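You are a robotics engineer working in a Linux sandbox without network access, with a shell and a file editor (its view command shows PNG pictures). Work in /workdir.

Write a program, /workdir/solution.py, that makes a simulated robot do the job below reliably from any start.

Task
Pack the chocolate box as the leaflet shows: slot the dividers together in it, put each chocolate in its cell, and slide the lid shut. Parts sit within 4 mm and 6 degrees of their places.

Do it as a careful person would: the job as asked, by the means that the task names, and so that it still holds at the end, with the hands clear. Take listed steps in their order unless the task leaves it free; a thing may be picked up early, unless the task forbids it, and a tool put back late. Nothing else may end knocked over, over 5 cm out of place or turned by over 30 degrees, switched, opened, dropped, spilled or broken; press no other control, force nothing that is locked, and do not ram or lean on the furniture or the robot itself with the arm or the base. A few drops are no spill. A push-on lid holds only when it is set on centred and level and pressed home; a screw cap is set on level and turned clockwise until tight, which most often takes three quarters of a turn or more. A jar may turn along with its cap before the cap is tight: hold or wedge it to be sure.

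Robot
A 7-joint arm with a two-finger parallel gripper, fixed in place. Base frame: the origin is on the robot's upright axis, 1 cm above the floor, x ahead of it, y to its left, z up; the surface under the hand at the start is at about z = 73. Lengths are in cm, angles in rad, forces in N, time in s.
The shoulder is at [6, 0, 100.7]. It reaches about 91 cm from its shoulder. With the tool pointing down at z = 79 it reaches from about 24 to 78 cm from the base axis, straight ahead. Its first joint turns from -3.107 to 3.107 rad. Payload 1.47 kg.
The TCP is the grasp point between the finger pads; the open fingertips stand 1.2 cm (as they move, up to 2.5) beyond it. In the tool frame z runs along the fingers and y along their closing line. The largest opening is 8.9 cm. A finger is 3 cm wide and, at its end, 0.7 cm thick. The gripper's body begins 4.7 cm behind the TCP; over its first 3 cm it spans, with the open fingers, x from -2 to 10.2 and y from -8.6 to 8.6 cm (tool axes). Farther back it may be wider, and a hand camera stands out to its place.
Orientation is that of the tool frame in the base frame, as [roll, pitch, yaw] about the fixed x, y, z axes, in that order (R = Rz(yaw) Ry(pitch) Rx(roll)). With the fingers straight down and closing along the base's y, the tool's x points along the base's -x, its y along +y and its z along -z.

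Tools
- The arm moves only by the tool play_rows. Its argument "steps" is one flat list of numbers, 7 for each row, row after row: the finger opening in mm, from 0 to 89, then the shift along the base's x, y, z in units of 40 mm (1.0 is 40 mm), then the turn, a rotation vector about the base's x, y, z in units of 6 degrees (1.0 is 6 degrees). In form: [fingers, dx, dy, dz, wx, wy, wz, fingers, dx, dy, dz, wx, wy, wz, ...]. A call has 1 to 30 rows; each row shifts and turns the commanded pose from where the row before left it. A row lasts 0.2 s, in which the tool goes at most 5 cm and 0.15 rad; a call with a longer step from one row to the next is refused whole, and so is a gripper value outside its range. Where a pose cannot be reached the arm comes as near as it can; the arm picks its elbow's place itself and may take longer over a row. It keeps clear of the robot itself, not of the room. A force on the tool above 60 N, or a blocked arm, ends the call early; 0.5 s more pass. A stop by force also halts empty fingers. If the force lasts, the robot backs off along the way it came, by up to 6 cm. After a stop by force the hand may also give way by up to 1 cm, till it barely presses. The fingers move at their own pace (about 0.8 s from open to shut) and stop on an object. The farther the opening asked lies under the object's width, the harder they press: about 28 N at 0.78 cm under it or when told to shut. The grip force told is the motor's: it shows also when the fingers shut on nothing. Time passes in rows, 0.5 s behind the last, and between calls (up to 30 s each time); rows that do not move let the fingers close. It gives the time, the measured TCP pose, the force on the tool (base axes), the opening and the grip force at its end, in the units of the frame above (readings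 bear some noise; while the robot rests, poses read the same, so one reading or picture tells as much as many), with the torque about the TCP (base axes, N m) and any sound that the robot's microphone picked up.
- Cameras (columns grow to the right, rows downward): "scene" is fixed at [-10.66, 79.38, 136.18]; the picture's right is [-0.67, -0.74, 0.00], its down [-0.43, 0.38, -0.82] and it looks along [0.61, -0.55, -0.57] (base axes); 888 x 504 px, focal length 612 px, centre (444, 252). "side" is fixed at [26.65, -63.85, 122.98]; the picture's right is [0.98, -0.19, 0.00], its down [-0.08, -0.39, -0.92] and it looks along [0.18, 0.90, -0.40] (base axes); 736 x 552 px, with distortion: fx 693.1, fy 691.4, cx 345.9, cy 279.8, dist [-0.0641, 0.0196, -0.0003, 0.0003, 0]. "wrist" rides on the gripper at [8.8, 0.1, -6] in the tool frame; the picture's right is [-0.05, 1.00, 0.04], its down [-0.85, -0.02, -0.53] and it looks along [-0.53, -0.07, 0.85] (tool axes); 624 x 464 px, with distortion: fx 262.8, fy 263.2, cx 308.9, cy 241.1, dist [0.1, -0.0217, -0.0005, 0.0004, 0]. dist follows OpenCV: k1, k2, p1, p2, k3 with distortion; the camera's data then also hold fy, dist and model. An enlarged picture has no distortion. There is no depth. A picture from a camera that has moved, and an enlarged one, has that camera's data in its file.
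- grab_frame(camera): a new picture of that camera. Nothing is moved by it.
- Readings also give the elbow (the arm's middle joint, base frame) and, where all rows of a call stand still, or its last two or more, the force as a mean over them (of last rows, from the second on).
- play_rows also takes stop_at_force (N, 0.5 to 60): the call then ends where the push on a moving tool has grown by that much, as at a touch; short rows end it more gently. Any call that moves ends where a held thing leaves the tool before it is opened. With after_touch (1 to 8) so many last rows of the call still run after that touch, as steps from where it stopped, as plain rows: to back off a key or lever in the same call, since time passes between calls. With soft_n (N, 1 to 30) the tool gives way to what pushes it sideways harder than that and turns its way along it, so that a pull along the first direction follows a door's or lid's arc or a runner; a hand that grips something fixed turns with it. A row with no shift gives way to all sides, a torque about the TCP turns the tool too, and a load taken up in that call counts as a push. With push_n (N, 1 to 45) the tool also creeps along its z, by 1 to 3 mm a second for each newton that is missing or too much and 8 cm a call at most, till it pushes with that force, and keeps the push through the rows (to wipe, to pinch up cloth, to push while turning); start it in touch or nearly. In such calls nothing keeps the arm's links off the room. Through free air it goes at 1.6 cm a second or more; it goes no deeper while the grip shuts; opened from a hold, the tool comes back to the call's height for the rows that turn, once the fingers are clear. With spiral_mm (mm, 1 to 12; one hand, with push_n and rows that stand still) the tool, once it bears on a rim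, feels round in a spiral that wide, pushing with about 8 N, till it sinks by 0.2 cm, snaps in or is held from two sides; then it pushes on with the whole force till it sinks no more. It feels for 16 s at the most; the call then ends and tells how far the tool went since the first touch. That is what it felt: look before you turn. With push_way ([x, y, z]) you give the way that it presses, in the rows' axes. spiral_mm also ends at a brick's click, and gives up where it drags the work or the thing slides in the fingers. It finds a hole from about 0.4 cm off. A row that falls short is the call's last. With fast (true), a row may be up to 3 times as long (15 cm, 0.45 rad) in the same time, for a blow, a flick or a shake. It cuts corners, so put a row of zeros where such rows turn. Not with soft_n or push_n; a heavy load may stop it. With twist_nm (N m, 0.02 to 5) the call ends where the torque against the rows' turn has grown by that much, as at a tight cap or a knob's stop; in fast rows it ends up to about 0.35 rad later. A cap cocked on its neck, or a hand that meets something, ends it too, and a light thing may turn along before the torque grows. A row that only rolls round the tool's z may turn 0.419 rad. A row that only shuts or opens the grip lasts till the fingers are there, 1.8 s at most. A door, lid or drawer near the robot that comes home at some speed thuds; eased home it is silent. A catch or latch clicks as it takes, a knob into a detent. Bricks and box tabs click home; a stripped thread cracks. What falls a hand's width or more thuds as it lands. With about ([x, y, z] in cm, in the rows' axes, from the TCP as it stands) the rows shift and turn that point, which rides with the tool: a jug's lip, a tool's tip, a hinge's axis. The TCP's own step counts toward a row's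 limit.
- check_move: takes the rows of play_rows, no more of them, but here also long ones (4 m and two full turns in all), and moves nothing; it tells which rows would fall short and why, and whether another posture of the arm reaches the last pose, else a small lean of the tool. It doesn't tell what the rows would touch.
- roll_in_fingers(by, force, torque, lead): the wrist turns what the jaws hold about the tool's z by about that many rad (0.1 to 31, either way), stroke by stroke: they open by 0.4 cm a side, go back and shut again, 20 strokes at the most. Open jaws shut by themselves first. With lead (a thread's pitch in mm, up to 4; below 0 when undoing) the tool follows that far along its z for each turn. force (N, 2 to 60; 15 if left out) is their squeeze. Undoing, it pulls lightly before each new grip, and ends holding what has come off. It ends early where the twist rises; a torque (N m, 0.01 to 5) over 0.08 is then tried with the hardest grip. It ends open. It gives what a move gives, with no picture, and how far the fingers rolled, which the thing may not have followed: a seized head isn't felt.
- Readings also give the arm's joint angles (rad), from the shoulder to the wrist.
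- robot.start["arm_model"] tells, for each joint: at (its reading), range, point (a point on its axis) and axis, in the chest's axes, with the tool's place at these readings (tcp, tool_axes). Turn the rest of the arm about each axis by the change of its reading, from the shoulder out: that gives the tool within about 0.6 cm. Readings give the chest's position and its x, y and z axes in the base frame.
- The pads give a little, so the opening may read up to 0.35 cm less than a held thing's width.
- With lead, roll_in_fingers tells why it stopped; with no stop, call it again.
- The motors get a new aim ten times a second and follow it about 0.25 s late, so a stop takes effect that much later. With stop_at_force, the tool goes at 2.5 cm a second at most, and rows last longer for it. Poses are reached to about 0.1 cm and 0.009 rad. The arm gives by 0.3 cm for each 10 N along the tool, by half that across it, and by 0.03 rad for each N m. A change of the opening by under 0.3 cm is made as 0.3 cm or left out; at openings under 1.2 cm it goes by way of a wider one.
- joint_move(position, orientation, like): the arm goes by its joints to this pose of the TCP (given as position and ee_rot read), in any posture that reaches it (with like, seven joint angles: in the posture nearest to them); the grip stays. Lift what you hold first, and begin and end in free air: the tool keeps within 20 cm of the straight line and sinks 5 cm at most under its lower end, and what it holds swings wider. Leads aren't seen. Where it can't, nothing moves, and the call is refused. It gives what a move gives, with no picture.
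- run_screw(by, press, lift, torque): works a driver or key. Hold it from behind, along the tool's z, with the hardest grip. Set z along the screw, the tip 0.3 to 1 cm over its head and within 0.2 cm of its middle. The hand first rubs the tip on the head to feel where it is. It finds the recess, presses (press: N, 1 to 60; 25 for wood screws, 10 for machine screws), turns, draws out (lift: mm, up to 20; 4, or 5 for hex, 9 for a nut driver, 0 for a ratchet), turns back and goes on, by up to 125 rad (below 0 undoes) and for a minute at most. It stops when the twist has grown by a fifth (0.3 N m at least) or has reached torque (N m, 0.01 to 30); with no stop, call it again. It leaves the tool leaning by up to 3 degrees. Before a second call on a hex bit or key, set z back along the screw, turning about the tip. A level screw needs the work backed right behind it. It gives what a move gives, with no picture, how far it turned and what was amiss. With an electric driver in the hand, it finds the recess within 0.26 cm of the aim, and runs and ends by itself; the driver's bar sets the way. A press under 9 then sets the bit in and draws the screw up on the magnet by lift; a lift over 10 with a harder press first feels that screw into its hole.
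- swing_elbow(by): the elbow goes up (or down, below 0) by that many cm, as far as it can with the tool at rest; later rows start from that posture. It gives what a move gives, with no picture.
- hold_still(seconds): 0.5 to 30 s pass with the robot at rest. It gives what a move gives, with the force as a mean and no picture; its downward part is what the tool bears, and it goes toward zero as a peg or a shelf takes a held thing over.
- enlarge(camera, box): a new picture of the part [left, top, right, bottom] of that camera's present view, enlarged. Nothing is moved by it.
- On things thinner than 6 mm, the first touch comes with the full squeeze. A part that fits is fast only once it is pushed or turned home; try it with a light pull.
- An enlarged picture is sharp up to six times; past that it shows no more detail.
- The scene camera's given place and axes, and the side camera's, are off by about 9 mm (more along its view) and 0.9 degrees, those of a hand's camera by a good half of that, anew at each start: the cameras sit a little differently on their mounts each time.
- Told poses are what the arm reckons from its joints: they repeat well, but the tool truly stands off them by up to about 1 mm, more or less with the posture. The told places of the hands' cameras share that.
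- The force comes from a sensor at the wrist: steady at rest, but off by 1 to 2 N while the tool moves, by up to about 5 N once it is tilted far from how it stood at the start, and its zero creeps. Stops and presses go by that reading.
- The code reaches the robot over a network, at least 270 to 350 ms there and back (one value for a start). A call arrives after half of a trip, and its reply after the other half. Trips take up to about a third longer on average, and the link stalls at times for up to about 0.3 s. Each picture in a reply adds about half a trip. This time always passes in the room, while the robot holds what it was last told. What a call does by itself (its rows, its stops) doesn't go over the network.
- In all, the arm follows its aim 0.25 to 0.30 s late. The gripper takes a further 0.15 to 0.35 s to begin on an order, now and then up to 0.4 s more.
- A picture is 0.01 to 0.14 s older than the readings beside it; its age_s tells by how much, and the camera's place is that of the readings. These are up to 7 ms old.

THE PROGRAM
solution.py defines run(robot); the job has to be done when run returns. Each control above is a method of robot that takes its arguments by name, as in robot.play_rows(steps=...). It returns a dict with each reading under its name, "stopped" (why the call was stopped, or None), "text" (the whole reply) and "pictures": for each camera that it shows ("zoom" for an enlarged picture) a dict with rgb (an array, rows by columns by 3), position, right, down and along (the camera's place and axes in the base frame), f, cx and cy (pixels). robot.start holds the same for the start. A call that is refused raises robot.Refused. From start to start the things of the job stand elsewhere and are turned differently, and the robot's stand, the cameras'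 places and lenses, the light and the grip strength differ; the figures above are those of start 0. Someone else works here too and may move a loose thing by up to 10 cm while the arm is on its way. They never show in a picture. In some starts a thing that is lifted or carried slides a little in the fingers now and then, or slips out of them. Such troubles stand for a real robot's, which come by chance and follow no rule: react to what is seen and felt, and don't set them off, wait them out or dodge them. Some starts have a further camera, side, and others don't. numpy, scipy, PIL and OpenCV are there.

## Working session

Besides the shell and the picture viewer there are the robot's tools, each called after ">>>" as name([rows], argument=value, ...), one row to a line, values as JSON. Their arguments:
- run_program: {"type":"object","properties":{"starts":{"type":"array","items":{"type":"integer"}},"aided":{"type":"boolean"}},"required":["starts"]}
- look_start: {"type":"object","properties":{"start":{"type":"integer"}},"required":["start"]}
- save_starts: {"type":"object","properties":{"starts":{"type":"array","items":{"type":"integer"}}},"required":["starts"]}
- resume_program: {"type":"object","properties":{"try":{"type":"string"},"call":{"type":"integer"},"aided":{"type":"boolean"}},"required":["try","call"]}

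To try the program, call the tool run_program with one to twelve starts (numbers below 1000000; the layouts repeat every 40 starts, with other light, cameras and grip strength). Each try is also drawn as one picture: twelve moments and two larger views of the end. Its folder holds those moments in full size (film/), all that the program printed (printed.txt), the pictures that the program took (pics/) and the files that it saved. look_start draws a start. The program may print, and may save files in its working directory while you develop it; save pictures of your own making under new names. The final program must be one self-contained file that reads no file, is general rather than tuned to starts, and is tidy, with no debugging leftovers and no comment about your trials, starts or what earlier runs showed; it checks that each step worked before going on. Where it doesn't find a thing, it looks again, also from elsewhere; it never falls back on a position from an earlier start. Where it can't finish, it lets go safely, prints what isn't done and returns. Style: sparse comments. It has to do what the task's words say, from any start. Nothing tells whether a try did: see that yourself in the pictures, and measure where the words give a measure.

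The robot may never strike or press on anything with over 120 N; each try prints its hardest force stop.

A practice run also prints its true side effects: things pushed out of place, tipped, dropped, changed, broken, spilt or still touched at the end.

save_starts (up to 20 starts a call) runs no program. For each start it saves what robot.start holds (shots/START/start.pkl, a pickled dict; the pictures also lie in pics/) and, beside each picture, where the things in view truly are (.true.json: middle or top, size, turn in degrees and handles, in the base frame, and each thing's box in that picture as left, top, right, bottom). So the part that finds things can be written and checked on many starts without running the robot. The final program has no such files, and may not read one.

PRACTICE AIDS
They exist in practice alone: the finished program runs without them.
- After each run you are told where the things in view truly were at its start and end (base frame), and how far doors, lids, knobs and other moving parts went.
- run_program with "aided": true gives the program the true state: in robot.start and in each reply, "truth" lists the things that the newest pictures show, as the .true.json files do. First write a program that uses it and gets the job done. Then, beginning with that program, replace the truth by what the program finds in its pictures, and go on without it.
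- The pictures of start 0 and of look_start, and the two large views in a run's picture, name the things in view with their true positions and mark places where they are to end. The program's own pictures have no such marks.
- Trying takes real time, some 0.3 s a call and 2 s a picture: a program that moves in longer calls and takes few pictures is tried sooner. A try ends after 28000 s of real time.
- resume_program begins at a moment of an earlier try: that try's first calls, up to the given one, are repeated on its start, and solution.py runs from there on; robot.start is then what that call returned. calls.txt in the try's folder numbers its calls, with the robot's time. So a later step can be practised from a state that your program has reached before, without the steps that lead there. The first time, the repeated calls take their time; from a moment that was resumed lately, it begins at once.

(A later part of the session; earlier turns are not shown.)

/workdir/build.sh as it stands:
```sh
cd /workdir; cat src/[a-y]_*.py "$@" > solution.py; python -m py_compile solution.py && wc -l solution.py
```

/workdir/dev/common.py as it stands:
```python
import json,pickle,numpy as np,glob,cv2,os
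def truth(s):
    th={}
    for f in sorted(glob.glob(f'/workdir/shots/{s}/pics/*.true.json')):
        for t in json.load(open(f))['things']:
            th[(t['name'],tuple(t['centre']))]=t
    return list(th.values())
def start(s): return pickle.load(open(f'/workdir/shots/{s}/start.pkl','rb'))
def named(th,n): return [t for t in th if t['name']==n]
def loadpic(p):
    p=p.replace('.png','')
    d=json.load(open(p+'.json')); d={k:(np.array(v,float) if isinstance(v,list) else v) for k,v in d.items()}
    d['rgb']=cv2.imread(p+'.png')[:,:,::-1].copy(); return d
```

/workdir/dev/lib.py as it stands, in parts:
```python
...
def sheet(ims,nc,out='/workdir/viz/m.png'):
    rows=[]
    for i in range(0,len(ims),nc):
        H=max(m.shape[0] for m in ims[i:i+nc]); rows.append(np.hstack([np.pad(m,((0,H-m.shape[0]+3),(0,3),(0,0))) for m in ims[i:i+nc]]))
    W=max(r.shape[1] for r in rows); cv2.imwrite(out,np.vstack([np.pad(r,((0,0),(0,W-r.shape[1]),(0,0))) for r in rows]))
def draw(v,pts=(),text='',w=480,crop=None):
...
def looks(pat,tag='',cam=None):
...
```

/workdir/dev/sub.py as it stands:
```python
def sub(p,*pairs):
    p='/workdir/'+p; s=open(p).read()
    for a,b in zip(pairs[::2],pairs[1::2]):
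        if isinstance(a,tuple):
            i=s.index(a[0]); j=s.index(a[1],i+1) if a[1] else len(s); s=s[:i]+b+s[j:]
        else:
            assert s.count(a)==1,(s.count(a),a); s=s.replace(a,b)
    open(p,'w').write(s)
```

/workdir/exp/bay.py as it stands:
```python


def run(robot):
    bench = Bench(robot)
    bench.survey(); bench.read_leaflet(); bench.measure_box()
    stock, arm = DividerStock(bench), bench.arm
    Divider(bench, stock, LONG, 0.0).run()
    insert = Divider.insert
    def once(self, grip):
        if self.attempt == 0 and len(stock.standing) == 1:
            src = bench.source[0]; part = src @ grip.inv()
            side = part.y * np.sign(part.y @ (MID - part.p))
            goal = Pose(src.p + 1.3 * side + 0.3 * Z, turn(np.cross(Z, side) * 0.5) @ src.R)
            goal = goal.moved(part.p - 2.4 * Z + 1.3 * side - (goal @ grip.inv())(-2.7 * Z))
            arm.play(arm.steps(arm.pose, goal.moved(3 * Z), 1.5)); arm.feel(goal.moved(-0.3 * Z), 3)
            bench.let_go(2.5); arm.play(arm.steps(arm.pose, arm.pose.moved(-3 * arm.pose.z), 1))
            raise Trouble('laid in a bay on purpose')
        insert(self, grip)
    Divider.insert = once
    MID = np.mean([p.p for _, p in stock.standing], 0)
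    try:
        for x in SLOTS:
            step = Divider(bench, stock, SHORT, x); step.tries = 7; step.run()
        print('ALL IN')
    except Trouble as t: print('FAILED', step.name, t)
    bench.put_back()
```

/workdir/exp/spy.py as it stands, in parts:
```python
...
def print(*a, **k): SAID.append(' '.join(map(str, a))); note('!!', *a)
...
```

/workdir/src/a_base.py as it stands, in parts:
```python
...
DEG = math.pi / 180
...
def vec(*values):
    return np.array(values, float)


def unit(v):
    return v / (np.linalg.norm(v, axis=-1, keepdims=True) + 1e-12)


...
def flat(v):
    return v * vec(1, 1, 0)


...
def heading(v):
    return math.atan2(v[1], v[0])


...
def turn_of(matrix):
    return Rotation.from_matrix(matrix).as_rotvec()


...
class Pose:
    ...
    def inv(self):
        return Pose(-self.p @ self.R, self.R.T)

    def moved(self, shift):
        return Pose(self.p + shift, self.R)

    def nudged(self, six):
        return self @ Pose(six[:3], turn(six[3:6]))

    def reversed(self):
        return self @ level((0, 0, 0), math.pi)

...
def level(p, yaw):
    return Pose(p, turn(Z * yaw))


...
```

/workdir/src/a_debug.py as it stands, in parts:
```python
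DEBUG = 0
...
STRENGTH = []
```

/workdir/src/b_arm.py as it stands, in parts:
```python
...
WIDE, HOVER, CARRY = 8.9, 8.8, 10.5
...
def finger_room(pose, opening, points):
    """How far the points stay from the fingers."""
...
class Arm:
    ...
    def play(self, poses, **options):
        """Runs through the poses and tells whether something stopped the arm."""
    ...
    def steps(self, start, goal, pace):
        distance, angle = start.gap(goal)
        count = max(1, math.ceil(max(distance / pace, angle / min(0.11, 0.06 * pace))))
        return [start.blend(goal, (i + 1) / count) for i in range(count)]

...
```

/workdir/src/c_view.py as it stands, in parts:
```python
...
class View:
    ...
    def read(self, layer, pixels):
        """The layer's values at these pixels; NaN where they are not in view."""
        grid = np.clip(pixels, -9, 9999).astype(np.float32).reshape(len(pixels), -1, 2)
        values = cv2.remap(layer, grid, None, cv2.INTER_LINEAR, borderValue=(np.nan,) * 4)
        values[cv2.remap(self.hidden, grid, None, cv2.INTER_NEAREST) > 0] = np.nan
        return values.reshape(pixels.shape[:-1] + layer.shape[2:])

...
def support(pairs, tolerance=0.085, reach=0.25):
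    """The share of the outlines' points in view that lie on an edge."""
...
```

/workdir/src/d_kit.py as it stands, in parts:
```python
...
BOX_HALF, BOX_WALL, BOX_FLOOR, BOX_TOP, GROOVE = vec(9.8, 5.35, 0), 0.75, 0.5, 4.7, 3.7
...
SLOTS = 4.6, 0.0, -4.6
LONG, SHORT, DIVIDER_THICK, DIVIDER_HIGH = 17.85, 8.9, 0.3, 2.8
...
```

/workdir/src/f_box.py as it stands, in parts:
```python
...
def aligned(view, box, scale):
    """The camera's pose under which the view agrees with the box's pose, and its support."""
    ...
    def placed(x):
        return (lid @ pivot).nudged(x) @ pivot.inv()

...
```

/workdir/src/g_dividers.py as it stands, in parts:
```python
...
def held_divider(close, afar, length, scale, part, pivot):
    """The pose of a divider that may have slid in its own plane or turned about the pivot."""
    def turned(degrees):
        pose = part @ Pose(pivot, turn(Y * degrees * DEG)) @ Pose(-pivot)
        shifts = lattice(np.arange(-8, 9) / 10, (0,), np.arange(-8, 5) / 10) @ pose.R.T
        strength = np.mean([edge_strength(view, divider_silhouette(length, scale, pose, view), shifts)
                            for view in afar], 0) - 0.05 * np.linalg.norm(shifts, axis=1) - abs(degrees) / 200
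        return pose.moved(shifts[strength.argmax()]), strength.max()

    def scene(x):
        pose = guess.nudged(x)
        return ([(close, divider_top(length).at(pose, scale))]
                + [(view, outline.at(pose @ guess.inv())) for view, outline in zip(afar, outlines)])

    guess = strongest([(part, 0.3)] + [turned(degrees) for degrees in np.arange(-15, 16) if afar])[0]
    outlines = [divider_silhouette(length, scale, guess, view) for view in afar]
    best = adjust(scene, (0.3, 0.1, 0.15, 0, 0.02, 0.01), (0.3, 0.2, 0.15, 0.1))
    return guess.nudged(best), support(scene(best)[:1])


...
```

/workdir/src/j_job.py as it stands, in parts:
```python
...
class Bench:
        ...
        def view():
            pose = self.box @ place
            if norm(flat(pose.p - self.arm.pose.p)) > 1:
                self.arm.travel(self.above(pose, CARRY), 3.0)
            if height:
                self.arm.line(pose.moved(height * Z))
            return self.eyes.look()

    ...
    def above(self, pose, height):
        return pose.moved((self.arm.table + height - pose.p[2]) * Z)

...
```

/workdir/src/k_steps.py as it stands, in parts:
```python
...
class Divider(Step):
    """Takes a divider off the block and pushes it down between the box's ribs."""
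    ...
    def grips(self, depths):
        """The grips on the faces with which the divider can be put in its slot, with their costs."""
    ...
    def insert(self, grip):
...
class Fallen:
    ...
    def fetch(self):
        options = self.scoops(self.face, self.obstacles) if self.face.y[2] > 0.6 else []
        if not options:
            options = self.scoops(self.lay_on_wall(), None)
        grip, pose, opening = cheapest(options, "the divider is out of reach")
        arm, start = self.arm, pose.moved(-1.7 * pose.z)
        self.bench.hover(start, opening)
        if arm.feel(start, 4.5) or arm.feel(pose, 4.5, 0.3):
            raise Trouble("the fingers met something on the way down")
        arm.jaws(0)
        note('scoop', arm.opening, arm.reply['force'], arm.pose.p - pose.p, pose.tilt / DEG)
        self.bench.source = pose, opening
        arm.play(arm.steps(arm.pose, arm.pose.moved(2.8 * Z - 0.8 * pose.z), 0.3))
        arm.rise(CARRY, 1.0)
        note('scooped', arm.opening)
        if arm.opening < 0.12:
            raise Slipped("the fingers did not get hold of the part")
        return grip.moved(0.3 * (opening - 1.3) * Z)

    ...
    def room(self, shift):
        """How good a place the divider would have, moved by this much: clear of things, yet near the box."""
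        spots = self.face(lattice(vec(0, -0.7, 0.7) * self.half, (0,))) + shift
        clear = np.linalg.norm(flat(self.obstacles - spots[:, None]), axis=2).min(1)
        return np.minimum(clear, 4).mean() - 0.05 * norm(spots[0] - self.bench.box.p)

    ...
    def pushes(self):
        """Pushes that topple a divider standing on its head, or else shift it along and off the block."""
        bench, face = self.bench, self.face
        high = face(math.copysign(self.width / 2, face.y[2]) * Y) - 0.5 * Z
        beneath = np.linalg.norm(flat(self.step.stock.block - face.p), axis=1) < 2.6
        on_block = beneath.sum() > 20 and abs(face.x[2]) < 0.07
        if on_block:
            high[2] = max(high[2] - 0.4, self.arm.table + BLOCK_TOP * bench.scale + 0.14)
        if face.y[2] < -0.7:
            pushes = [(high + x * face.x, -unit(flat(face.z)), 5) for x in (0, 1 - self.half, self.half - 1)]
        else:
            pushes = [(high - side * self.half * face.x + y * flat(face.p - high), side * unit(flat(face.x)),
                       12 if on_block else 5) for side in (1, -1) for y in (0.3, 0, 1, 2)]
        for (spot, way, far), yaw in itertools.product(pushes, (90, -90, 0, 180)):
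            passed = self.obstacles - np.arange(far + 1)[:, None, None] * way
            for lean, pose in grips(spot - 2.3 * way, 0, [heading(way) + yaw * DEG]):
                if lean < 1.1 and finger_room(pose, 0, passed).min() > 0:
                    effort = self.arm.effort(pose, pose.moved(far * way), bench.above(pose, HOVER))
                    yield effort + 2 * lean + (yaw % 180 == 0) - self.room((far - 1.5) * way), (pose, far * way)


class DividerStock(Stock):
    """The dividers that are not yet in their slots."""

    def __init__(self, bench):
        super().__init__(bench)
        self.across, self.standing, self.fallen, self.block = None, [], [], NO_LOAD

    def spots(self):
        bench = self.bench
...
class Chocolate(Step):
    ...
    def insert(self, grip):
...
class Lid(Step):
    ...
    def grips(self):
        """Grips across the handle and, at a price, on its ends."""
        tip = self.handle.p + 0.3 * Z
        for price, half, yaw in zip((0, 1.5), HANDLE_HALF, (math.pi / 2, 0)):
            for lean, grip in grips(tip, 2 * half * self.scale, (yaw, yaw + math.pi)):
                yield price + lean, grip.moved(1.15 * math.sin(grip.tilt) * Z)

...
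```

```bash
cd /workdir && for s in 10 52; do echo == $s; grep -v "aligned\|^#[0-9]* box " runs/*040*start$s/notes.txt | sed -n '28,80p' | cut -c1-170; done
```

```text
== 10
#108 in hand 0.000 [-0.06 -0.07 0.014] [-0.000 0.003 0.005]
#112 lower 4.20 [0.06 -0.011 3.59] 0.10
#118 lower 2.80 [0.014 0.019 2.29] 0.000
#121 lower 1.40 [0.08 0.019 0.97] 0.10
#122 gap [-0.006 0.08 0.000] [-0.40 -0.20 2.40]
#126 Short divider 2 1.00 0.07 0.006
#130 dividers 1 []
#130 grip [-2.16 0.000 1.34] 0.000 0 1.30
#132 hover 1.00
#136 took 0.29 0.29 20.20 [-0.03 0.07 -0.017]
#141 !! Short divider 3: laid in a bay on purpose.
#141 at [25.22 59.29 80.99] 258.20 None
#144 Short divider 3 0.04 1.33 0.07
#150 dividers 0 [[8.90 [27.11 61.47 75.15] 0.02 -0.03]]
#156 examined [[8.90 [27.11 61.35 75.03] -0.006 -0.001]]
#159 took 2.73 2.75 17.70 [0.008 -0.04 0.04]
#159 rest [-3.92 -4.95 4.91] [-0.31 0.000 1.42] 0.35
#164 laid [0.012 0.08 0.09] [-0.20 0.50 0.50] 2.76
#170 scoop 0.75 [-0.90 -1.20 6.20] [0.08 0.07 0.45] 50.99
#172 scooped 0.29
#177 in hand 0.000 [0.34 0.04 0.39] [0.000 0.001 0.003]
#181 lower 4.20 [-0.02 -0.02 3.73] 0.40
#190 blocked [0.03 0.017 2.83] [-0.10 0.40 0.20]
#194 in hand 0.000 [0.18 0.05 -0.10] [0.000 -0.000 0.000]
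#199 lower 4.20 [0.03 0.004 3.66] 0.30
#202 blocked [0.06 0.06 2.90] [-0.10 0.20 0.40]
#206 in hand 0.000 [0.008 -0.009 -0.07] [-0.000 -0.30 0.001]
#210 lower 4.20 [0.017 0.04 3.73] 0.000
#216 blocked [-0.013 0.04 2.95] [-0.10 -0.20 0.50]
#220 in hand 0.000 [-0.12 0.018 -0.12] [-0.000 -0.30 0.002]
#224 lower 4.20 [0.02 -0.014 3.67] 0.000
#232 blocked [0.04 -0.004 2.84] [-0.40 0.30 -0.20]
#236 in hand 0.000 [0.016 -0.03 -0.12] [0.000 -0.003 -0.003]
#240 lower 4.20 [-0.001 -0.014 3.66] 0.000
#243 blocked [0.04 -0.004 2.85] [-0.10 0.40 0.50]
#247 in hand 0.000 [-0.07 0.02 -0.05] [0.001 -0.29 -0.004]
#251 lower 4.20 [0.04 -0.04 3.69] -0.10
#259 blocked [0.08 0.03 2.94] [-0.20 0.10 0.50]
#259 !! Short divider 3: the divider does not go between the ribs.
#259 at [39.18 49.60 80.92] 446.30 stopped in row 3: the force on the tool changed by as much as was asked; the commanded pose now lies on the row's line, as far along as
#270 Short divider 3 0.04 1.60 0.11
#276 dividers 0 []
#282 dividers 0 []
#288 dividers 0 []
#294 dividers 0 []
#306 dividers 0 []
#312 dividers 0 []
#325 dividers 0 []
#331 dividers 0 []
#343 dividers 0 []
#349 dividers 0 []
#361 dividers 0 []
#367 dividers 0 []
== 52
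#107 in hand 0.83 [0.10 -0.004 0.03] [0.000 0.001 -0.013]
#112 lower 4.20 [-0.03 0.07 3.61] -0.10
#117 lower 2.80 [-0.03 0.05 2.24] 0.50
#120 lower 1.40 [0.009 -0.004 0.92] -0.20
#121 gap [0.04 0.03 -0.015] [-0.50 -0.90 3.00]
#125 Short divider 2 1.00 0.011 0.009
#129 dividers 1 []
#129 grip [-2.34 0.000 1.33] 5.00 0 1.30
#131 hover 1.00
#135 took 0.28 0.29 19.40 [0.06 0.04 0.006]
#140 !! Short divider 3: laid in a bay on purpose.
#140 at [6.50 67.58 81.41] 265.10 None
#143 Short divider 3 0.009 1.33 0.005
#149 dividers 0 [[8.90 [8.53 70.43 75.68] 0.07 -0.03]]
#155 examined [[8.90 [8.55 70.36 75.78] 0.20 0.006]]
#158 took 2.72 2.70 20.90 [-0.006 -0.05 0.09]
#158 rest [-3.86 4.88 4.83] [-3.05 0.000 1.21] -11.31
#163 laid [0.04 0.05 0.19] [-0.40 -0.40 0.50] 2.68
#170 scoop 0.64 [-1.60 -0.80 4.50] [0.02 0.16 0.30] 50.21
#172 scooped 0.28
#177 in hand 0.000 [-0.17 -0.002 0.84] [0.001 -0.08 -0.008]
#182 lower 4.20 [0.04 0.011 3.63] 0.30
#188 lower 2.80 [0.004 0.011 2.25] 0.30
#190 blocked [-0.006 0.04 1.76] [-0.30 0.20 0.40]
#194 in hand 0.000 [-0.18 -0.011 0.79] [0.000 -0.08 -0.007]
#199 lower 4.20 [-0.04 0.05 3.62] 0.40
#206 lower 2.80 [-0.013 0.014 2.30] 0.20
#208 blocked [0.017 0.12 1.78] [0.10 0.60 0.30]
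#212 in hand 0.000 [-0.18 -0.03 0.80] [0.000 -0.08 -0.008]
#216 lower 4.20 [0.002 -0.06 3.65] 0.20
#222 lower 2.80 [0.02 -0.013 2.24] 0.20
#224 blocked [0.02 0.017 1.76] [-0.30 -0.10 0.20]
#228 in hand 0.000 [-0.16 0.006 0.79] [0.000 -0.08 -0.006]
#233 lower 4.20 [0.014 0.015 3.58] 0.000
#238 lower 2.80 [-0.016 -0.015 2.25] 0.10
#240 blocked [0.05 0.06 1.79] [-0.80 0.90 0.40]
#244 in hand 0.000 [-0.20 -0.014 0.82] [0.001 -0.08 -0.010]
#249 lower 4.20 [-0.004 -0.05 3.64] -0.10
#258 blocked [0.05 0.23 3.48] [-0.70 -0.90 2.90]
#262 in hand 0.000 [-0.24 -0.04 0.56] [-0.000 -0.09 0.000]
#269 lower 4.20 [-0.06 0.05 3.62] 0.000
#275 lower 2.80 [-0.05 -0.04 2.30] 0.000
#277 blocked [-0.04 0.015 2.12] [-0.60 0.10 0.80]
#277 !! Short divider 3: the divider does not go between the ribs.
#277 at [28.68 56.39 80.66] 499.00 stopped in row 3: the force on the tool changed by as much as was asked; the commanded pose now lies on the row's line, as far along as
#286 Short divider 3 0.05 0.82 0.02
#292 dividers 0 [[8.90 [30.18 52.34 76.09] -0.08 0.29]]
#298 examined [[8.90 [30.19 52.32 76.09] -0.04 0.29]]
#301 pushed [4.30 2.55 -0.000] [4.27 2.59 0.07] None
#301 !! Short divider 3: the divider had to be moved clear.
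#301 at [28.47 52.46 79.38] 565.90 None
#308 Short divider 3 0.04 0.57 0.10
#314 dividers 0 [[8.90 [34.44 54.95 76.09] -0.02 0.30]]
```

```bash
cd /workdir && grep -h " in hand" runs/038_*/notes.txt runs/032_*/notes.txt | grep -v lid | awk '{print $4}' | sort -n | tr '\n' ' '; cd dev && cat > t_ih.py <<'E'
from lib import *
ims=[]
for l in looks('040_start10,040_start52','Bench.carry_to_box+Divider.insert','wrist'):
    if l.call in (106,105,175,204,107,176,174) or l.call<110 and len(ims)<0:
        v=l.view; im=draw(v,[],'%s %d'%(l.run,l.call),620)
        h=cv2.resize(v.hidden,im.shape[1::-1],interpolation=cv2.INTER_NEAREST); e=cv2.morphologyEx(h,cv2.MORPH_GRADIENT,np.ones((2,2),np.uint8)); im[e>0]=(0,255,0)
        ims.append(im)
print(len(ims)); sheet(ims[:4],2)
E
python t_ih.py
```

```text
0.000 0.41 0.50 0.50 0.51 0.54 0.61 0.62 0.64 0.65 0.65 0.68 0.70 0.73 0.77 0.77 0.77 0.78 0.80 0.80 0.80 0.80 0.80 0.80 0.80 0.82 0.82 0.82 0.82 0.82 0.82 0.82 0.82 0.82 0.82 0.84 0.85 0.86 0.86 0.86 0.87 0.88 0.90 0.91 0.91 0.92 0.95 0.95 0.95 0.95 0.98 0.98 1.00 1.00 1.00 1.00 1.00 1.00 1.00 1.00 1.00 1.00 1.00 1.00 1.00 1.00 1.00 1.00 1.00 1.00 1.00 1.00 1.00 1.00 1.00 1.00 1.00 1.00 1.00 1.00 1.00 1.00 1.00 1.00 1.00 1.00 1.00 1.00 1.00 1.00 1.00 1.00 1.00 5
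```

View /workdir/viz/m.png

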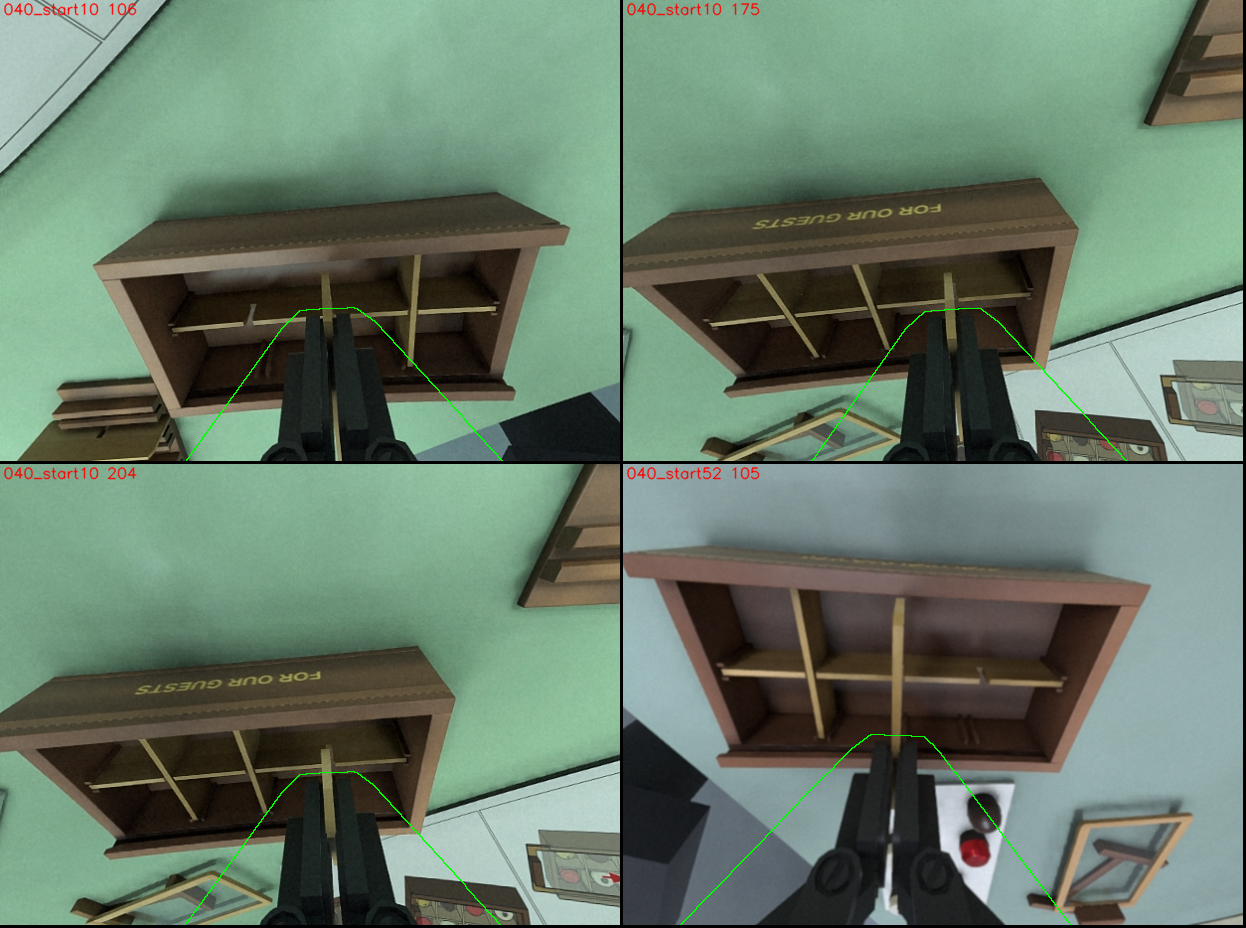

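```bash
cd /workdir && python - <<'E'
import sys; sys.path.insert(0,'dev')
from sub import sub
sub('src/g_dividers.py',"    return guess.nudged(best), support(scene(best)[:1])\n",
"    if DEBUG: STRENGTH.append([support([pair], 0.1) for pair in scene(best)])\n    return guess.nudged(best), max(support([pair]) for pair in scene(best))\n")
E
cd dev && cat > t_ih2.py <<'E'
from lib import *
import lib, re
lib.DEBUG=1
from multiprocessing import Pool
def one(run):
    out=[]
    Ls=[l for l in looks(run,'Divider.insert')]
    notes=open('/workdir/runs/%s/notes.txt'%run).read().split('\n')
    i=0
    while i<len(Ls):
        l=Ls[i]; i+=1
        if l.cam!='wrist': continue
        af=[]
        while i<len(Ls) and Ls[i].cam!='wrist':
            a=Ls[i]; i+=1
            pose,sc=aligned(a.view,a.box,a.scale)
            if sc>.65: af.append(a.view.placed(pose))
        if not af: continue
        length=LONG if 'long' in l.step else SHORT
        x=0 if length==LONG else SLOTS[int(l.step[-1])-1]
        seat=l.box@level(l.scale*vec(x,0,BOX_FLOOR+DIVIDER_HIGH),0 if length==LONG else math.pi/2)
        part=seat.moved(((BOX_TOP-BOX_FLOOR)*l.scale+.5)*Z)
        grip=part.inv()@l.tool
        p,s=held_divider(l.view,af,length,l.scale,part,grip(2*Z)); st=lib.STRENGTH[-1]
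        # same without the wrist view
        v=copy.copy(l.view); v.hidden=v.hidden*0+1
        p2,s2=held_divider(v,af,length,l.scale,part,grip(2*Z)); st2=lib.STRENGTH[-1]
        out.append('%s %4d %4.1f %s | %s d=%s %.3f  diff %s %.3f'%(run,l.call,length,np.round(st,2),np.round(st2[1:],2),np.round(part.inv()(p.p),2),turn_of(part.R.T@p.R)[1],np.round(p.inv()(p2.p),2),turn_of(p.R.T@p2.R)[1]))
    return out
runs=[d.split('/')[-1] for d in sorted(glob.glob('/workdir/runs/038_*')+glob.glob('/workdir/runs/040_start10')+glob.glob('/workdir/runs/040_start52'))]
for o in Pool(4).map(one,runs): print('\n'.join(o))
E
python t_ih2.py
```

```text
038_start40   54 17.9 [1.   0.91 1.  ] | [0.91 1.  ] d=[-0.06  0.14 -0.14] -0.011  diff [ 0.07 -0.06 -0.07] -0.003
038_start40   88  8.9 [0.91 0.79 0.86] | [0.79 0.86] d=[-0.1  -0.1   0.02] -0.002  diff [-0.01  0.   -0.  ] -0.000
038_start40  118  8.9 [1.   0.83 0.78] | [0.8  0.78] d=[ 0.04 -0.08 -0.04] 0.001  diff [0.01 0.   0.  ] 0.002
038_start40  151  8.9 [1.   0.76 0.88] | [0.76 0.88] d=[-0.08 -0.09 -0.1 ] 0.002  diff [-0.01  0.   -0.  ] -0.000
038_start41   56 17.9 [1.   0.84 1.  ] | [0.86 1.  ] d=[ 0.07 -0.05  0.09] 0.008  diff [-0.03  0.06 -0.09] -0.011
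038_start41   89  8.9 [1.   0.91 0.85] | [0.79 0.85] d=[ 0.02 -0.05  0.08] 0.001  diff [ 0.11 -0.01 -0.01] -0.000
038_start41  122  8.9 [0.82 0.81 0.77] | [0.81 0.77] d=[0.17 0.04 0.13] 0.002  diff [-0.  0.  0.] -0.000
038_start41  157  8.9 [0.82 0.81 0.89] | [0.81 0.89] d=[0.14 0.05 0.14] -0.004  diff [-0. -0. -0.] 0.000
038_start43   38 17.9 [1.   0.85 1.  ] | [0.86 0.95] d=[-0.07 -0.11 -0.05] 0.004  diff [0.08 0.01 0.  ] 0.000
038_start43   68  8.9 [0.82 0.55 0.98] | [0.6  0.82] d=[ 0.12  0.02 -0.04] -0.003  diff [-0.08 -0.05  0.02] -0.005
038_start43  100  8.9 [0.95 0.61 0.98] | [0.5  0.92] d=[ 0.01 -0.06  0.07] -0.001  diff [ 0.06  0.03 -0.02] 0.002
038_start43  130  8.9 [1.   0.53 0.93] | [0.53 0.8 ] d=[ 0.01 -0.07 -0.1 ] -0.001  diff [-0.04  0.   -0.  ] 0.001
038_start44   54 17.9 [1.   0.94 0.93] | [0.94 0.94] d=[ 0.04  0.03 -0.4 ] 0.057  diff [-0.01  0.01 -0.01] 0.000
038_start44   85  8.9 [1.   0.47 0.88] | [0.21 0.82] d=[0.02 0.21 0.21] 0.000  diff [ 0.11 -0.14 -0.05] 0.001
038_start44  116  8.9 [1.   0.55 0.69] | [0.57 0.76] d=[ 0.02  0.12 -0.  ] -0.010  diff [ 0.04  0.02 -0.02] 0.010
038_start44  149  8.9 [0.86 0.73 0.84] | [0.73 0.84] d=[0.13 0.08 0.15] -0.019  diff [0. 0. 0.] 0.001
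038_start46   38 17.9 [0.98 0.94 0.68] | [0.94 0.68] d=[-0.08  0.09 -0.08] -0.004  diff [-0.03  0.02 -0.02] 0.001
038_start46   71  8.9 [1.   0.79] | [0.79] d=[ 0.04 -0.    0.16] -0.006  diff [ 0.02 -0.01  0.01] 0.004
038_start46  104  8.9 [1.   0.76 0.8 ] | [0.76 0.8 ] d=[0.05 0.03 0.06] -0.010  diff [-0.   -0.01  0.01] 0.000
038_start46  137  8.9 [1.   0.8  0.84] | [0.59 0.82] d=[0.04 0.07 0.02] -0.016  diff [ 0.09  0.04 -0.03] 0.004
038_start47   38 17.9 [1.   0.73 0.85] | [0.74 0.83] d=[ 0.03 -0.07  0.08] 0.002  diff [-0.11  0.02  0.  ] 0.000
038_start47   46 17.9 [0.65 0.68 0.77] | [0.67 0.78] d=[ 0.03 -0.03 -0.33] -0.010  diff [ 0.08  0.01 -0.  ] 0.000
038_start47   53 17.9 [0.65 0.77 0.95] | [0.82 0.96] d=[-0.66  0.01 -0.12] -0.011  diff [ 0.03  0.02 -0.01] -0.003
038_start47   87  8.9 [0.8  0.5  0.95] | [0.5  0.95] d=[0.14 0.07 0.19] 0.001  diff [ 0.    0.01 -0.01] 0.001
038_start47  122  8.9 [0.75 0.86 0.91] | [0.76 1.  ] d=[0.23 0.14 0.14] 0.003  diff [-0.04 -0.03  0.03] 0.000
038_start47  154  8.9 [1.   0.97 0.97] | [0.94 0.96] d=[-0.06 -0.05  0.17] -0.000  diff [-0.1   0.01 -0.01] -0.002
038_start48   54 17.9 [1.   0.97 0.83] | [0.91 0.84] d=[0.04 0.08 0.06] -0.008  diff [-0.05 -0.04  0.04] -0.002
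038_start48   91  8.9 [1.   0.54 0.93] | [0.54 0.85] d=[0.04 0.11 0.14] 0.006  diff [ 0.06 -0.03 -0.02] 0.004
038_start48  126  8.9 [1.   0.54 0.98] | [0.54 0.85] d=[-0.01  0.02 -0.04] 0.005  diff [ 0.1  -0.01 -0.  ] -0.001
038_start48  160  8.9 [1.   0.81 0.98] | [0.86 0.88] d=[0.01 0.03 0.06] 0.003  diff [ 0.07  0.   -0.  ] -0.002
038_start49   57 17.9 [0.7  0.87 0.88] | [0.92 0.88] d=[0.57 0.06 0.05] 0.006  diff [ 0.05 -0.12 -0.11] 0.010
038_start49   88  8.9 [1.   0.94 0.78] | [0.97 0.78] d=[-0.1   0.04 -0.04] 0.006  diff [-0.02  0.01 -0.  ] -0.000
038_start49  122  8.9 [1.   0.91 0.86] | [1.  0.9] d=[-0.08 -0.04 -0.04] -0.002  diff [-0.09  0.03  0.02] 0.005
038_start49  155  8.9 [1.   0.94 0.75] | [0.94 0.77] d=[ 0.04 -0.09  0.02] 0.005  diff [-0.06  0.01 -0.01] -0.001
038_start50   52 17.9 [0.97 0.94 0.99] | [0.93 1.  ] d=[-0.02 -0.13  0.07] -0.002  diff [ 0.01  0.08 -0.1 ] -0.011
038_start50   88  8.9 [1.   0.47 0.85] | [0.47 0.85] d=[-0.08  0.04 -0.24] 0.005  diff [-0.01 -0.02  0.01] -0.003
038_start50  121  8.9 [0.   0.97 0.93] | [0.97 0.93] d=[-0.08 -0.04 -0.03] 0.005  diff [0. 0. 0.] 0.000
038_start50  157  8.9 [1.   0.57 0.88] | [0.57 0.94] d=[-0.02  0.08  0.02] -0.002  diff [ 0.05 -0.12  0.04] -0.003
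038_start51   59 17.9 [1.   0.92 0.99] | [0.9  0.99] d=[ 0.    0.07 -0.13] -0.000  diff [ 0.04 -0.   -0.01] 0.003
038_start51   94  8.9 [0.64 0.88] | [0.79] d=[-0.    0.05 -0.07] 0.013  diff [-0.05 -0.07  0.04] 0.002
038_start51  127  8.9 [0.77 0.85 0.85] | [0.85 0.88] d=[ 0.14 -0.07 -0.01] 0.001  diff [-0.    0.03 -0.02] -0.003
038_start51  160  8.9 [0.73 0.85 0.85] | [0.78 0.87] d=[-0.   -0.1  -0.06] -0.006  diff [-0.09 -0.01  0.  ] 0.004
038_start52   77 17.9 [0.54 0.8  0.98] | [0.86 0.98] d=[0.13 0.04 0.03] 0.065  diff [-0.02 -0.    0.01] -0.001
038_start52  122  8.9 [1.   0.59 0.84] | [0.59 0.91] d=[ 0.   -0.03 -0.19] -0.063  diff [-0.11  0.   -0.  ] 0.001
038_start52  160  8.9 [0.82 0.43 0.88] | [0.43 0.86] d=[-0.12  0.08  0.1 ] -0.004  diff [-0.01 -0.01  0.  ] 0.001
038_start53   56 17.9 [0.85 0.59] | [0.62] d=[ 0.   -0.12 -0.05] 0.000  diff [-0.23  0.1  -0.1 ] 0.001
038_start53   64 17.9 [0.8  0.79] | [0.79] d=[ 0.11  0.15 -0.07] -0.007  diff [-0.12 -0.17  0.17] 0.002
038_start53   72 17.9 [0.48 0.88] | [0.89] d=[ 0.7  -0.02 -0.03] 0.000  diff [-0.09  0.01 -0.01] -0.006
038_start53   79 17.9 [0.61 0.8 ] | [0.8] d=[-0.89  0.1  -0.03] 0.005  diff [ 0.06 -0.11  0.11] 0.005
038_start53   86 17.9 [0.61 0.82] | [0.82] d=[-0.42 -0.01 -0.06] 0.001  diff [ 0.04 -0.01  0.01] 0.003
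038_start53   94 17.9 [0.52 0.77] | [0.76] d=[-0.11  0.04  0.03] 0.007  diff [-0.01 -0.04  0.04] 0.009
038_start53  128 17.9 [0.87 0.81] | [0.85] d=[ 0.01 -0.02  0.01] -0.001  diff [-0.15 -0.01  0.01] -0.005
038_start53  162  8.9 [0.82 0.98 0.76] | [0.98 0.75] d=[-0.04  0.13 -0.01] -0.007  diff [-0.04 -0.03  0.04] 0.003
038_start53  194  8.9 [0.86 1.   1.  ] | [0.98 1.  ] d=[0.02 0.07 0.06] 0.010  diff [-0.11  0.01 -0.02] 0.001
038_start53  224  8.9 [0.86 0.95 1.  ] | [0.95 1.  ] d=[-0.07  0.15 -0.01] 0.010  diff [-0. -0. -0.] 0.001
040_start10   39 17.9 [1.   0.96 0.81] | [0.96 0.81] d=[-0.02 -0.   -0.07] 0.000  diff [-0.01  0.   -0.  ] -0.001
040_start10   73  8.9 [1.   0.57 0.83] | [0.52 0.83] d=[-0.04  0.    0.07] -0.007  diff [-0.03  0.02 -0.  ] -0.001
040_start10  106  8.9 [0.   0.97 0.85] | [0.97 0.85] d=[-0.07 -0.03  0.02] 0.004  diff [0. 0. 0.] 0.000
040_start10  175  8.9 [0.   0.52 0.73] | [0.52 0.73] d=[-0.4  -0.05  0.37] 0.002  diff [0. 0. 0.] 0.000
040_start10  192  8.9 [0.   0.16 0.26] | [0.16 0.26] d=[-0.25  0.07  0.06] 0.004  diff [0. 0. 0.] 0.000
040_start10  204  8.9 [0.   0.16 0.36] | [0.16 0.36] d=[ 0.24 -0.02 -0.25] 0.151  diff [0. 0. 0.] 0.000
040_start10  218  8.9 [0.   0.36 0.85] | [0.36 0.85] d=[ 0.09 -0.05 -0.11] 0.296  diff [0. 0. 0.] 0.000
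040_start10  234  8.9 [0.   0.26 0.24] | [0.26 0.24] d=[-0.03  0.04 -0.05] 0.000  diff [0. 0. 0.] 0.000
040_start10  245  8.9 [0.   0.26 0.22] | [0.26 0.22] d=[-0.07  0.02  0.09] -0.000  diff [0. 0. 0.] 0.000
040_start52   38 17.9 [1.   0.93 0.82] | [0.96 0.82] d=[-0.05 -0.06 -0.  ] 0.004  diff [ 0.07 -0.02  0.01] 0.002
040_start52   73  8.9 [1.   0.54 0.95] | [0.48 0.93] d=[-0.03  0.01  0.12] 0.000  diff [-0.07  0.02 -0.01] -0.003
040_start52  105  8.9 [0.83 0.7  0.96] | [0.7  0.82] d=[-0.15  0.02  0.09] 0.003  diff [ 0.1  -0.05  0.02] 0.005
040_start52  175  8.9 [0.   1.   0.61] | [1.   0.61] d=[-0.19 -0.02  0.78] -0.134  diff [0. 0. 0.] 0.000
040_start52  192  8.9 [0.   1.   0.73] | [1.   0.73] d=[-0.16 -0.02  0.83] -0.086  diff [0. 0. 0.] 0.000
040_start52  210  8.9 [0.   0.94 0.39] | [0.94 0.39] d=[ 0.12 -0.09  0.8 ] -0.175  diff [0. 0. 0.] 0.000
040_start52  226  8.9 [0.   0.97 0.77] | [0.97 0.77] d=[-0.12 -0.07  0.85] -0.084  diff [0. 0. 0.] 0.000
040_start52  242  8.9 [0.   0.97 0.77] | [0.97 0.77] d=[-0.15 -0.06  0.81] -0.096  diff [0. 0. 0.] 0.000
040_start52  260  8.9 [0.   1.   0.72] | [1.   0.72] d=[-0.11 -0.02  0.59] -0.036  diff [0. 0. 0.] 0.000
```

```bash
cd /workdir && grep -n "STRENGTH" src/*.py; grep -v "aligned\|^#[0-9]* box " runs/040_start22/notes.txt | sed -n '40,66p' | cut -c1-150; python - <<'E'
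import pickle, numpy as np
np.set_printoptions(precision=2,suppress=True)
C=pickle.load(open('runs/040_start22/calls.pkl','rb'))
last=None
for i,c in enumerate(C[135:200],136):
    for t in c.get('truth',[]) or []:
        if 'divider' in str(t.get('name','')) and 'block' not in str(t.get('name','')) and i in range(150,160): last=t if last is None else last
    if c['name']=='play_rows' and c['opening']<.2: print(i,np.array(c['position']),np.array(c['ee_rot']),c['force'])
for c in C[150:160]:
    if c.get('truth'): print([{k:v for k,v in t.items() if k!='box'} for t in c['truth'] if 'ivider' in str(t)]); break
E
```

```text
src/a_debug.py:18:STRENGTH = []
src/g_dividers.py:58:    if DEBUG: STRENGTH.append([support([pair], 0.1) for pair in scene(best)])
src/h_sweets.py:53:    if DEBUG: STRENGTH.append(strength.max())
#161 dividers 0 [[8.90 [19.24 43.10 75.56] 0.57 -0.000]]
#168 examined [[8.90 [19.16 43.15 75.57] 0.43 -0.002]]
#173 pushed [4.39 11.17 0.000] [4.34 11.33 -0.03] None
#173 !! Short divider 3: the divider had to be moved clear.
#173 at [19.89 48.71 78.08] 339.50 None
#176 Short divider 3 0.05 1.17 0.06
#183 dividers 0 [[8.90 [19.21 43.20 75.70] 0.43 0.03]]
#190 examined [[8.90 [19.21 43.17 75.61] 0.43 -0.001]]
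#193 pushed [4.39 11.17 0.000] [4.28 11.24 0.006] None
#193 !! Short divider 3: the divider had to be moved clear.
#193 at [19.88 48.63 78.12] 396.70 None
#196 Short divider 3 0.05 1.51 0.15
#203 dividers 0 [[8.90 [19.22 43.18 75.69] 0.45 0.03]]
#210 examined [[8.90 [19.18 43.15 76.27] -0.21 -0.001]]
#213 took 2.11 2.76 0.60 [0.03 -0.008 0.70]
#213 !! Short divider 3: the fingers did not get hold of the part.
#213 at [19.30 43.42 78.05] 448.10 None
#217 Short divider 3 0.04 1.51 0.15
#223 dividers 0 [[8.90 [19.44 43.28 75.72] 0.54 0.06]]
#230 examined [[8.90 [19.19 43.31 75.86] 0.24 -0.002]]
#234 pushed [4.42 11.16 0.000] [4.26 11.09 -0.09] None
#234 !! Short divider 3: the divider had to be moved clear.
#234 at [19.73 48.67 78.02] 505.20 None
#238 Short divider 3 0.05 1.53 0.15
#245 dividers 0 [[8.90 [19.32 43.32 75.69] 0.44 0.03]]
#252 examined [[8.90 [19.31 43.31 75.61] 0.43 -0.001]]
#255 pushed [4.42 11.15 0.000] [4.35 11.02 -0.11] None
169 [15.6  37.42 82.76] [ 3.14  0.   -0.38] [0.1, -0.2, 0.2]
170 [15.56 37.28 82.85] [-3.14  0.   -0.38] [0.1, -0.3, 0.2]
171 [15.48 37.41 82.78] [ 3.14  0.   -0.37] [0.0, -0.2, 0.2]
172 [15.55 37.39 78.04] [ 3.14  0.   -0.37] [0.2, -0.1, 0.1]
173 [19.89 48.71 78.08] [ 3.14  0.   -0.37] [0.0, -0.3, 0.0]
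174 [19.89 48.69 84.56] [ 3.14  0.   -0.37] [-0.1, -0.3, 0.1]
175 [35.59 50.1  88.3 ] [ 2.65 -0.15  1.07] [0.0, -0.7, -0.3]
191 [15.58 37.41 82.85] [3.14 0.   2.77] [0.2, -0.3, 0.3]
192 [15.53 37.35 78.08] [-3.14  0.    2.77] [0.1, -0.2, 0.3]
193 [19.88 48.63 78.12] [-3.14  0.    2.77] [0.2, -0.4, 0.2]
194 [19.88 48.67 84.53] [3.14 0.   2.77] [0.1, -0.3, 0.1]
195 [35.62 50.08 88.33] [ 2.66 -0.14  1.07] [0.0, -0.7, -0.6]
[{'name': 'long divider', 'centre': [42.5, 51.0, 75.9], 'size': [17.8, 0.3, 2.8], 'yaw': -51.0, 'tilt': 0, 'foot_top_z': [74.6, 77.3]}, {'name': 'short divider', 'centre': [19.2, 43.1, 75.4], 'size': [8.9, 0.3, 2.8], 'yaw': -112.0, 'tilt': 64, 'foot_top_z': [74.7, 76.1]}, {'name': 'short divider', 'centre': [42.5, 51.0, 75.9], 'size': [8.9, 0.3, 2.8], 'yaw': -142.0, 'tilt': 0, 'foot_top_z': [74.6, 77.3]}, {'name': 'short divider', 'centre': [45.3, 47.4, 75.9], 'size': [8.9, 0.3, 2.8], 'yaw': -141.0, 'tilt': 0, 'foot_top_z': [74.6, 77.3]}, {'name': 'divider block', 'centre': [18.9, 43.3, 74.8], 'size': [15.7, 7.0, 1.5], 'yaw': -22.0, 'tilt': 0, 'foot_top_z': [74.1, 75.6]}]
```

```bash
cd /workdir && python - <<'E'
import sys; sys.path.insert(0,'dev')
from sub import sub
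sub('src/g_dividers.py',"    if DEBUG: STRENGTH.append([support([pair], 0.1) for pair in scene(best)])\n","",
"np.arange(-8, 5) / 10","np.arange(-8, 10) / 10",
"for degrees in np.arange(-15, 16) if afar])[0]","for degrees in np.arange(-15, 16) * LONG / length if afar])[0]")
sub('src/k_steps.py',
"        self.bench.source = pose, opening\n        arm.play(arm.steps(arm.pose, arm.pose.moved(2.8",
"""        upright = level(self.face.p + (self.width - 1.5) * Z, self.face.yaw)
        self.bench.source = min(upright @ grip, upright.reversed() @ grip, key=arm.effort), opening
        arm.play(arm.steps(arm.pose, arm.pose.moved(2.8""",
("        if face.y[2] < -0.7:\n            pushes","class DividerStock"),
'''        if face.y[2] < -0.7:
            pushes = [(high + x * face.x, -unit(flat(face.z)), 5) for x in (0, 1 - self.half, self.half - 1)]
        else:
            pushes = [(high - side * self.half * face.x + y * flat(face.p - high), side * unit(flat(face.x)), far)
                      for side in (1, -1) for y in (0.3, 0, 1, 2)[:2 if on_block else 4]]
        for (spot, way, far), yaw in itertools.product(pushes, (90, -90, 0, 180)):
            passed = self.obstacles - np.arange(far + 1)[:, None, None] * way
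            for lean, pose in grips(spot - 2.3 * way, 0, [heading(way) + yaw * DEG]):
                if lean < 1.1 and finger_room(pose, 0, passed).min() > 0:
                    effort = self.arm.effort(pose, pose.moved(far * way), bench.above(pose, HOVER))
                    yield effort + 2 * lean + (yaw % 180 == 0) - self.room((far - 1.5) * way), (pose, far * way)


class DividerStock''',
"        if on_block:\n            high[2]","        far = 12 if on_block else 5\n        if on_block:\n            high[2]")
E
sed -n '/def pushes/,/^class DividerStock/p' src/k_steps.py; bash build.sh exp/bay.py exp/spy.py
```

```text
    def pushes(self):
        """Pushes that topple a divider standing on its head, or else shift it along and off the block."""
        bench, face = self.bench, self.face
        high = face(math.copysign(self.width / 2, face.y[2]) * Y) - 0.5 * Z
        beneath = np.linalg.norm(flat(self.step.stock.block - face.p), axis=1) < 2.6
        on_block = beneath.sum() > 20 and abs(face.x[2]) < 0.07
        far = 12 if on_block else 5
        if on_block:
            high[2] = max(high[2] - 0.4, self.arm.table + BLOCK_TOP * bench.scale + 0.14)
        if face.y[2] < -0.7:
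            pushes = [(high + x * face.x, -unit(flat(face.z)), 5) for x in (0, 1 - self.half, self.half - 1)]
        else:
            pushes = [(high - side * self.half * face.x + y * flat(face.p - high), side * unit(flat(face.x)), far)
                      for side in (1, -1) for y in (0.3, 0, 1, 2)[:2 if on_block else 4]]
        for (spot, way, far), yaw in itertools.product(pushes, (90, -90, 0, 180)):
            passed = self.obstacles - np.arange(far + 1)[:, None, None] * way
            for lean, pose in grips(spot - 2.3 * way, 0, [heading(way) + yaw * DEG]):
                if lean < 1.1 and finger_room(pose, 0, passed).min() > 0:
                    effort = self.arm.effort(pose, pose.moved(far * way), bench.above(pose, HOVER))
                    yield effort + 2 * lean + (yaw % 180 == 0) - self.room((far - 1.5) * way), (pose, far * way)


class DividerStockclass DividerStock(Stock):  File "solution.py", line 1707
    class DividerStockclass DividerStock(Stock):
                            ^^^^^^^^^^^^
SyntaxError: invalid syntax
```

```bash
cd /workdir && sed -i 's/^class DividerStockclass DividerStock(Stock):/class DividerStock(Stock):/' src/k_steps.py && bash build.sh exp/bay.py exp/spy.py
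```

```text
2221 solution.py
```

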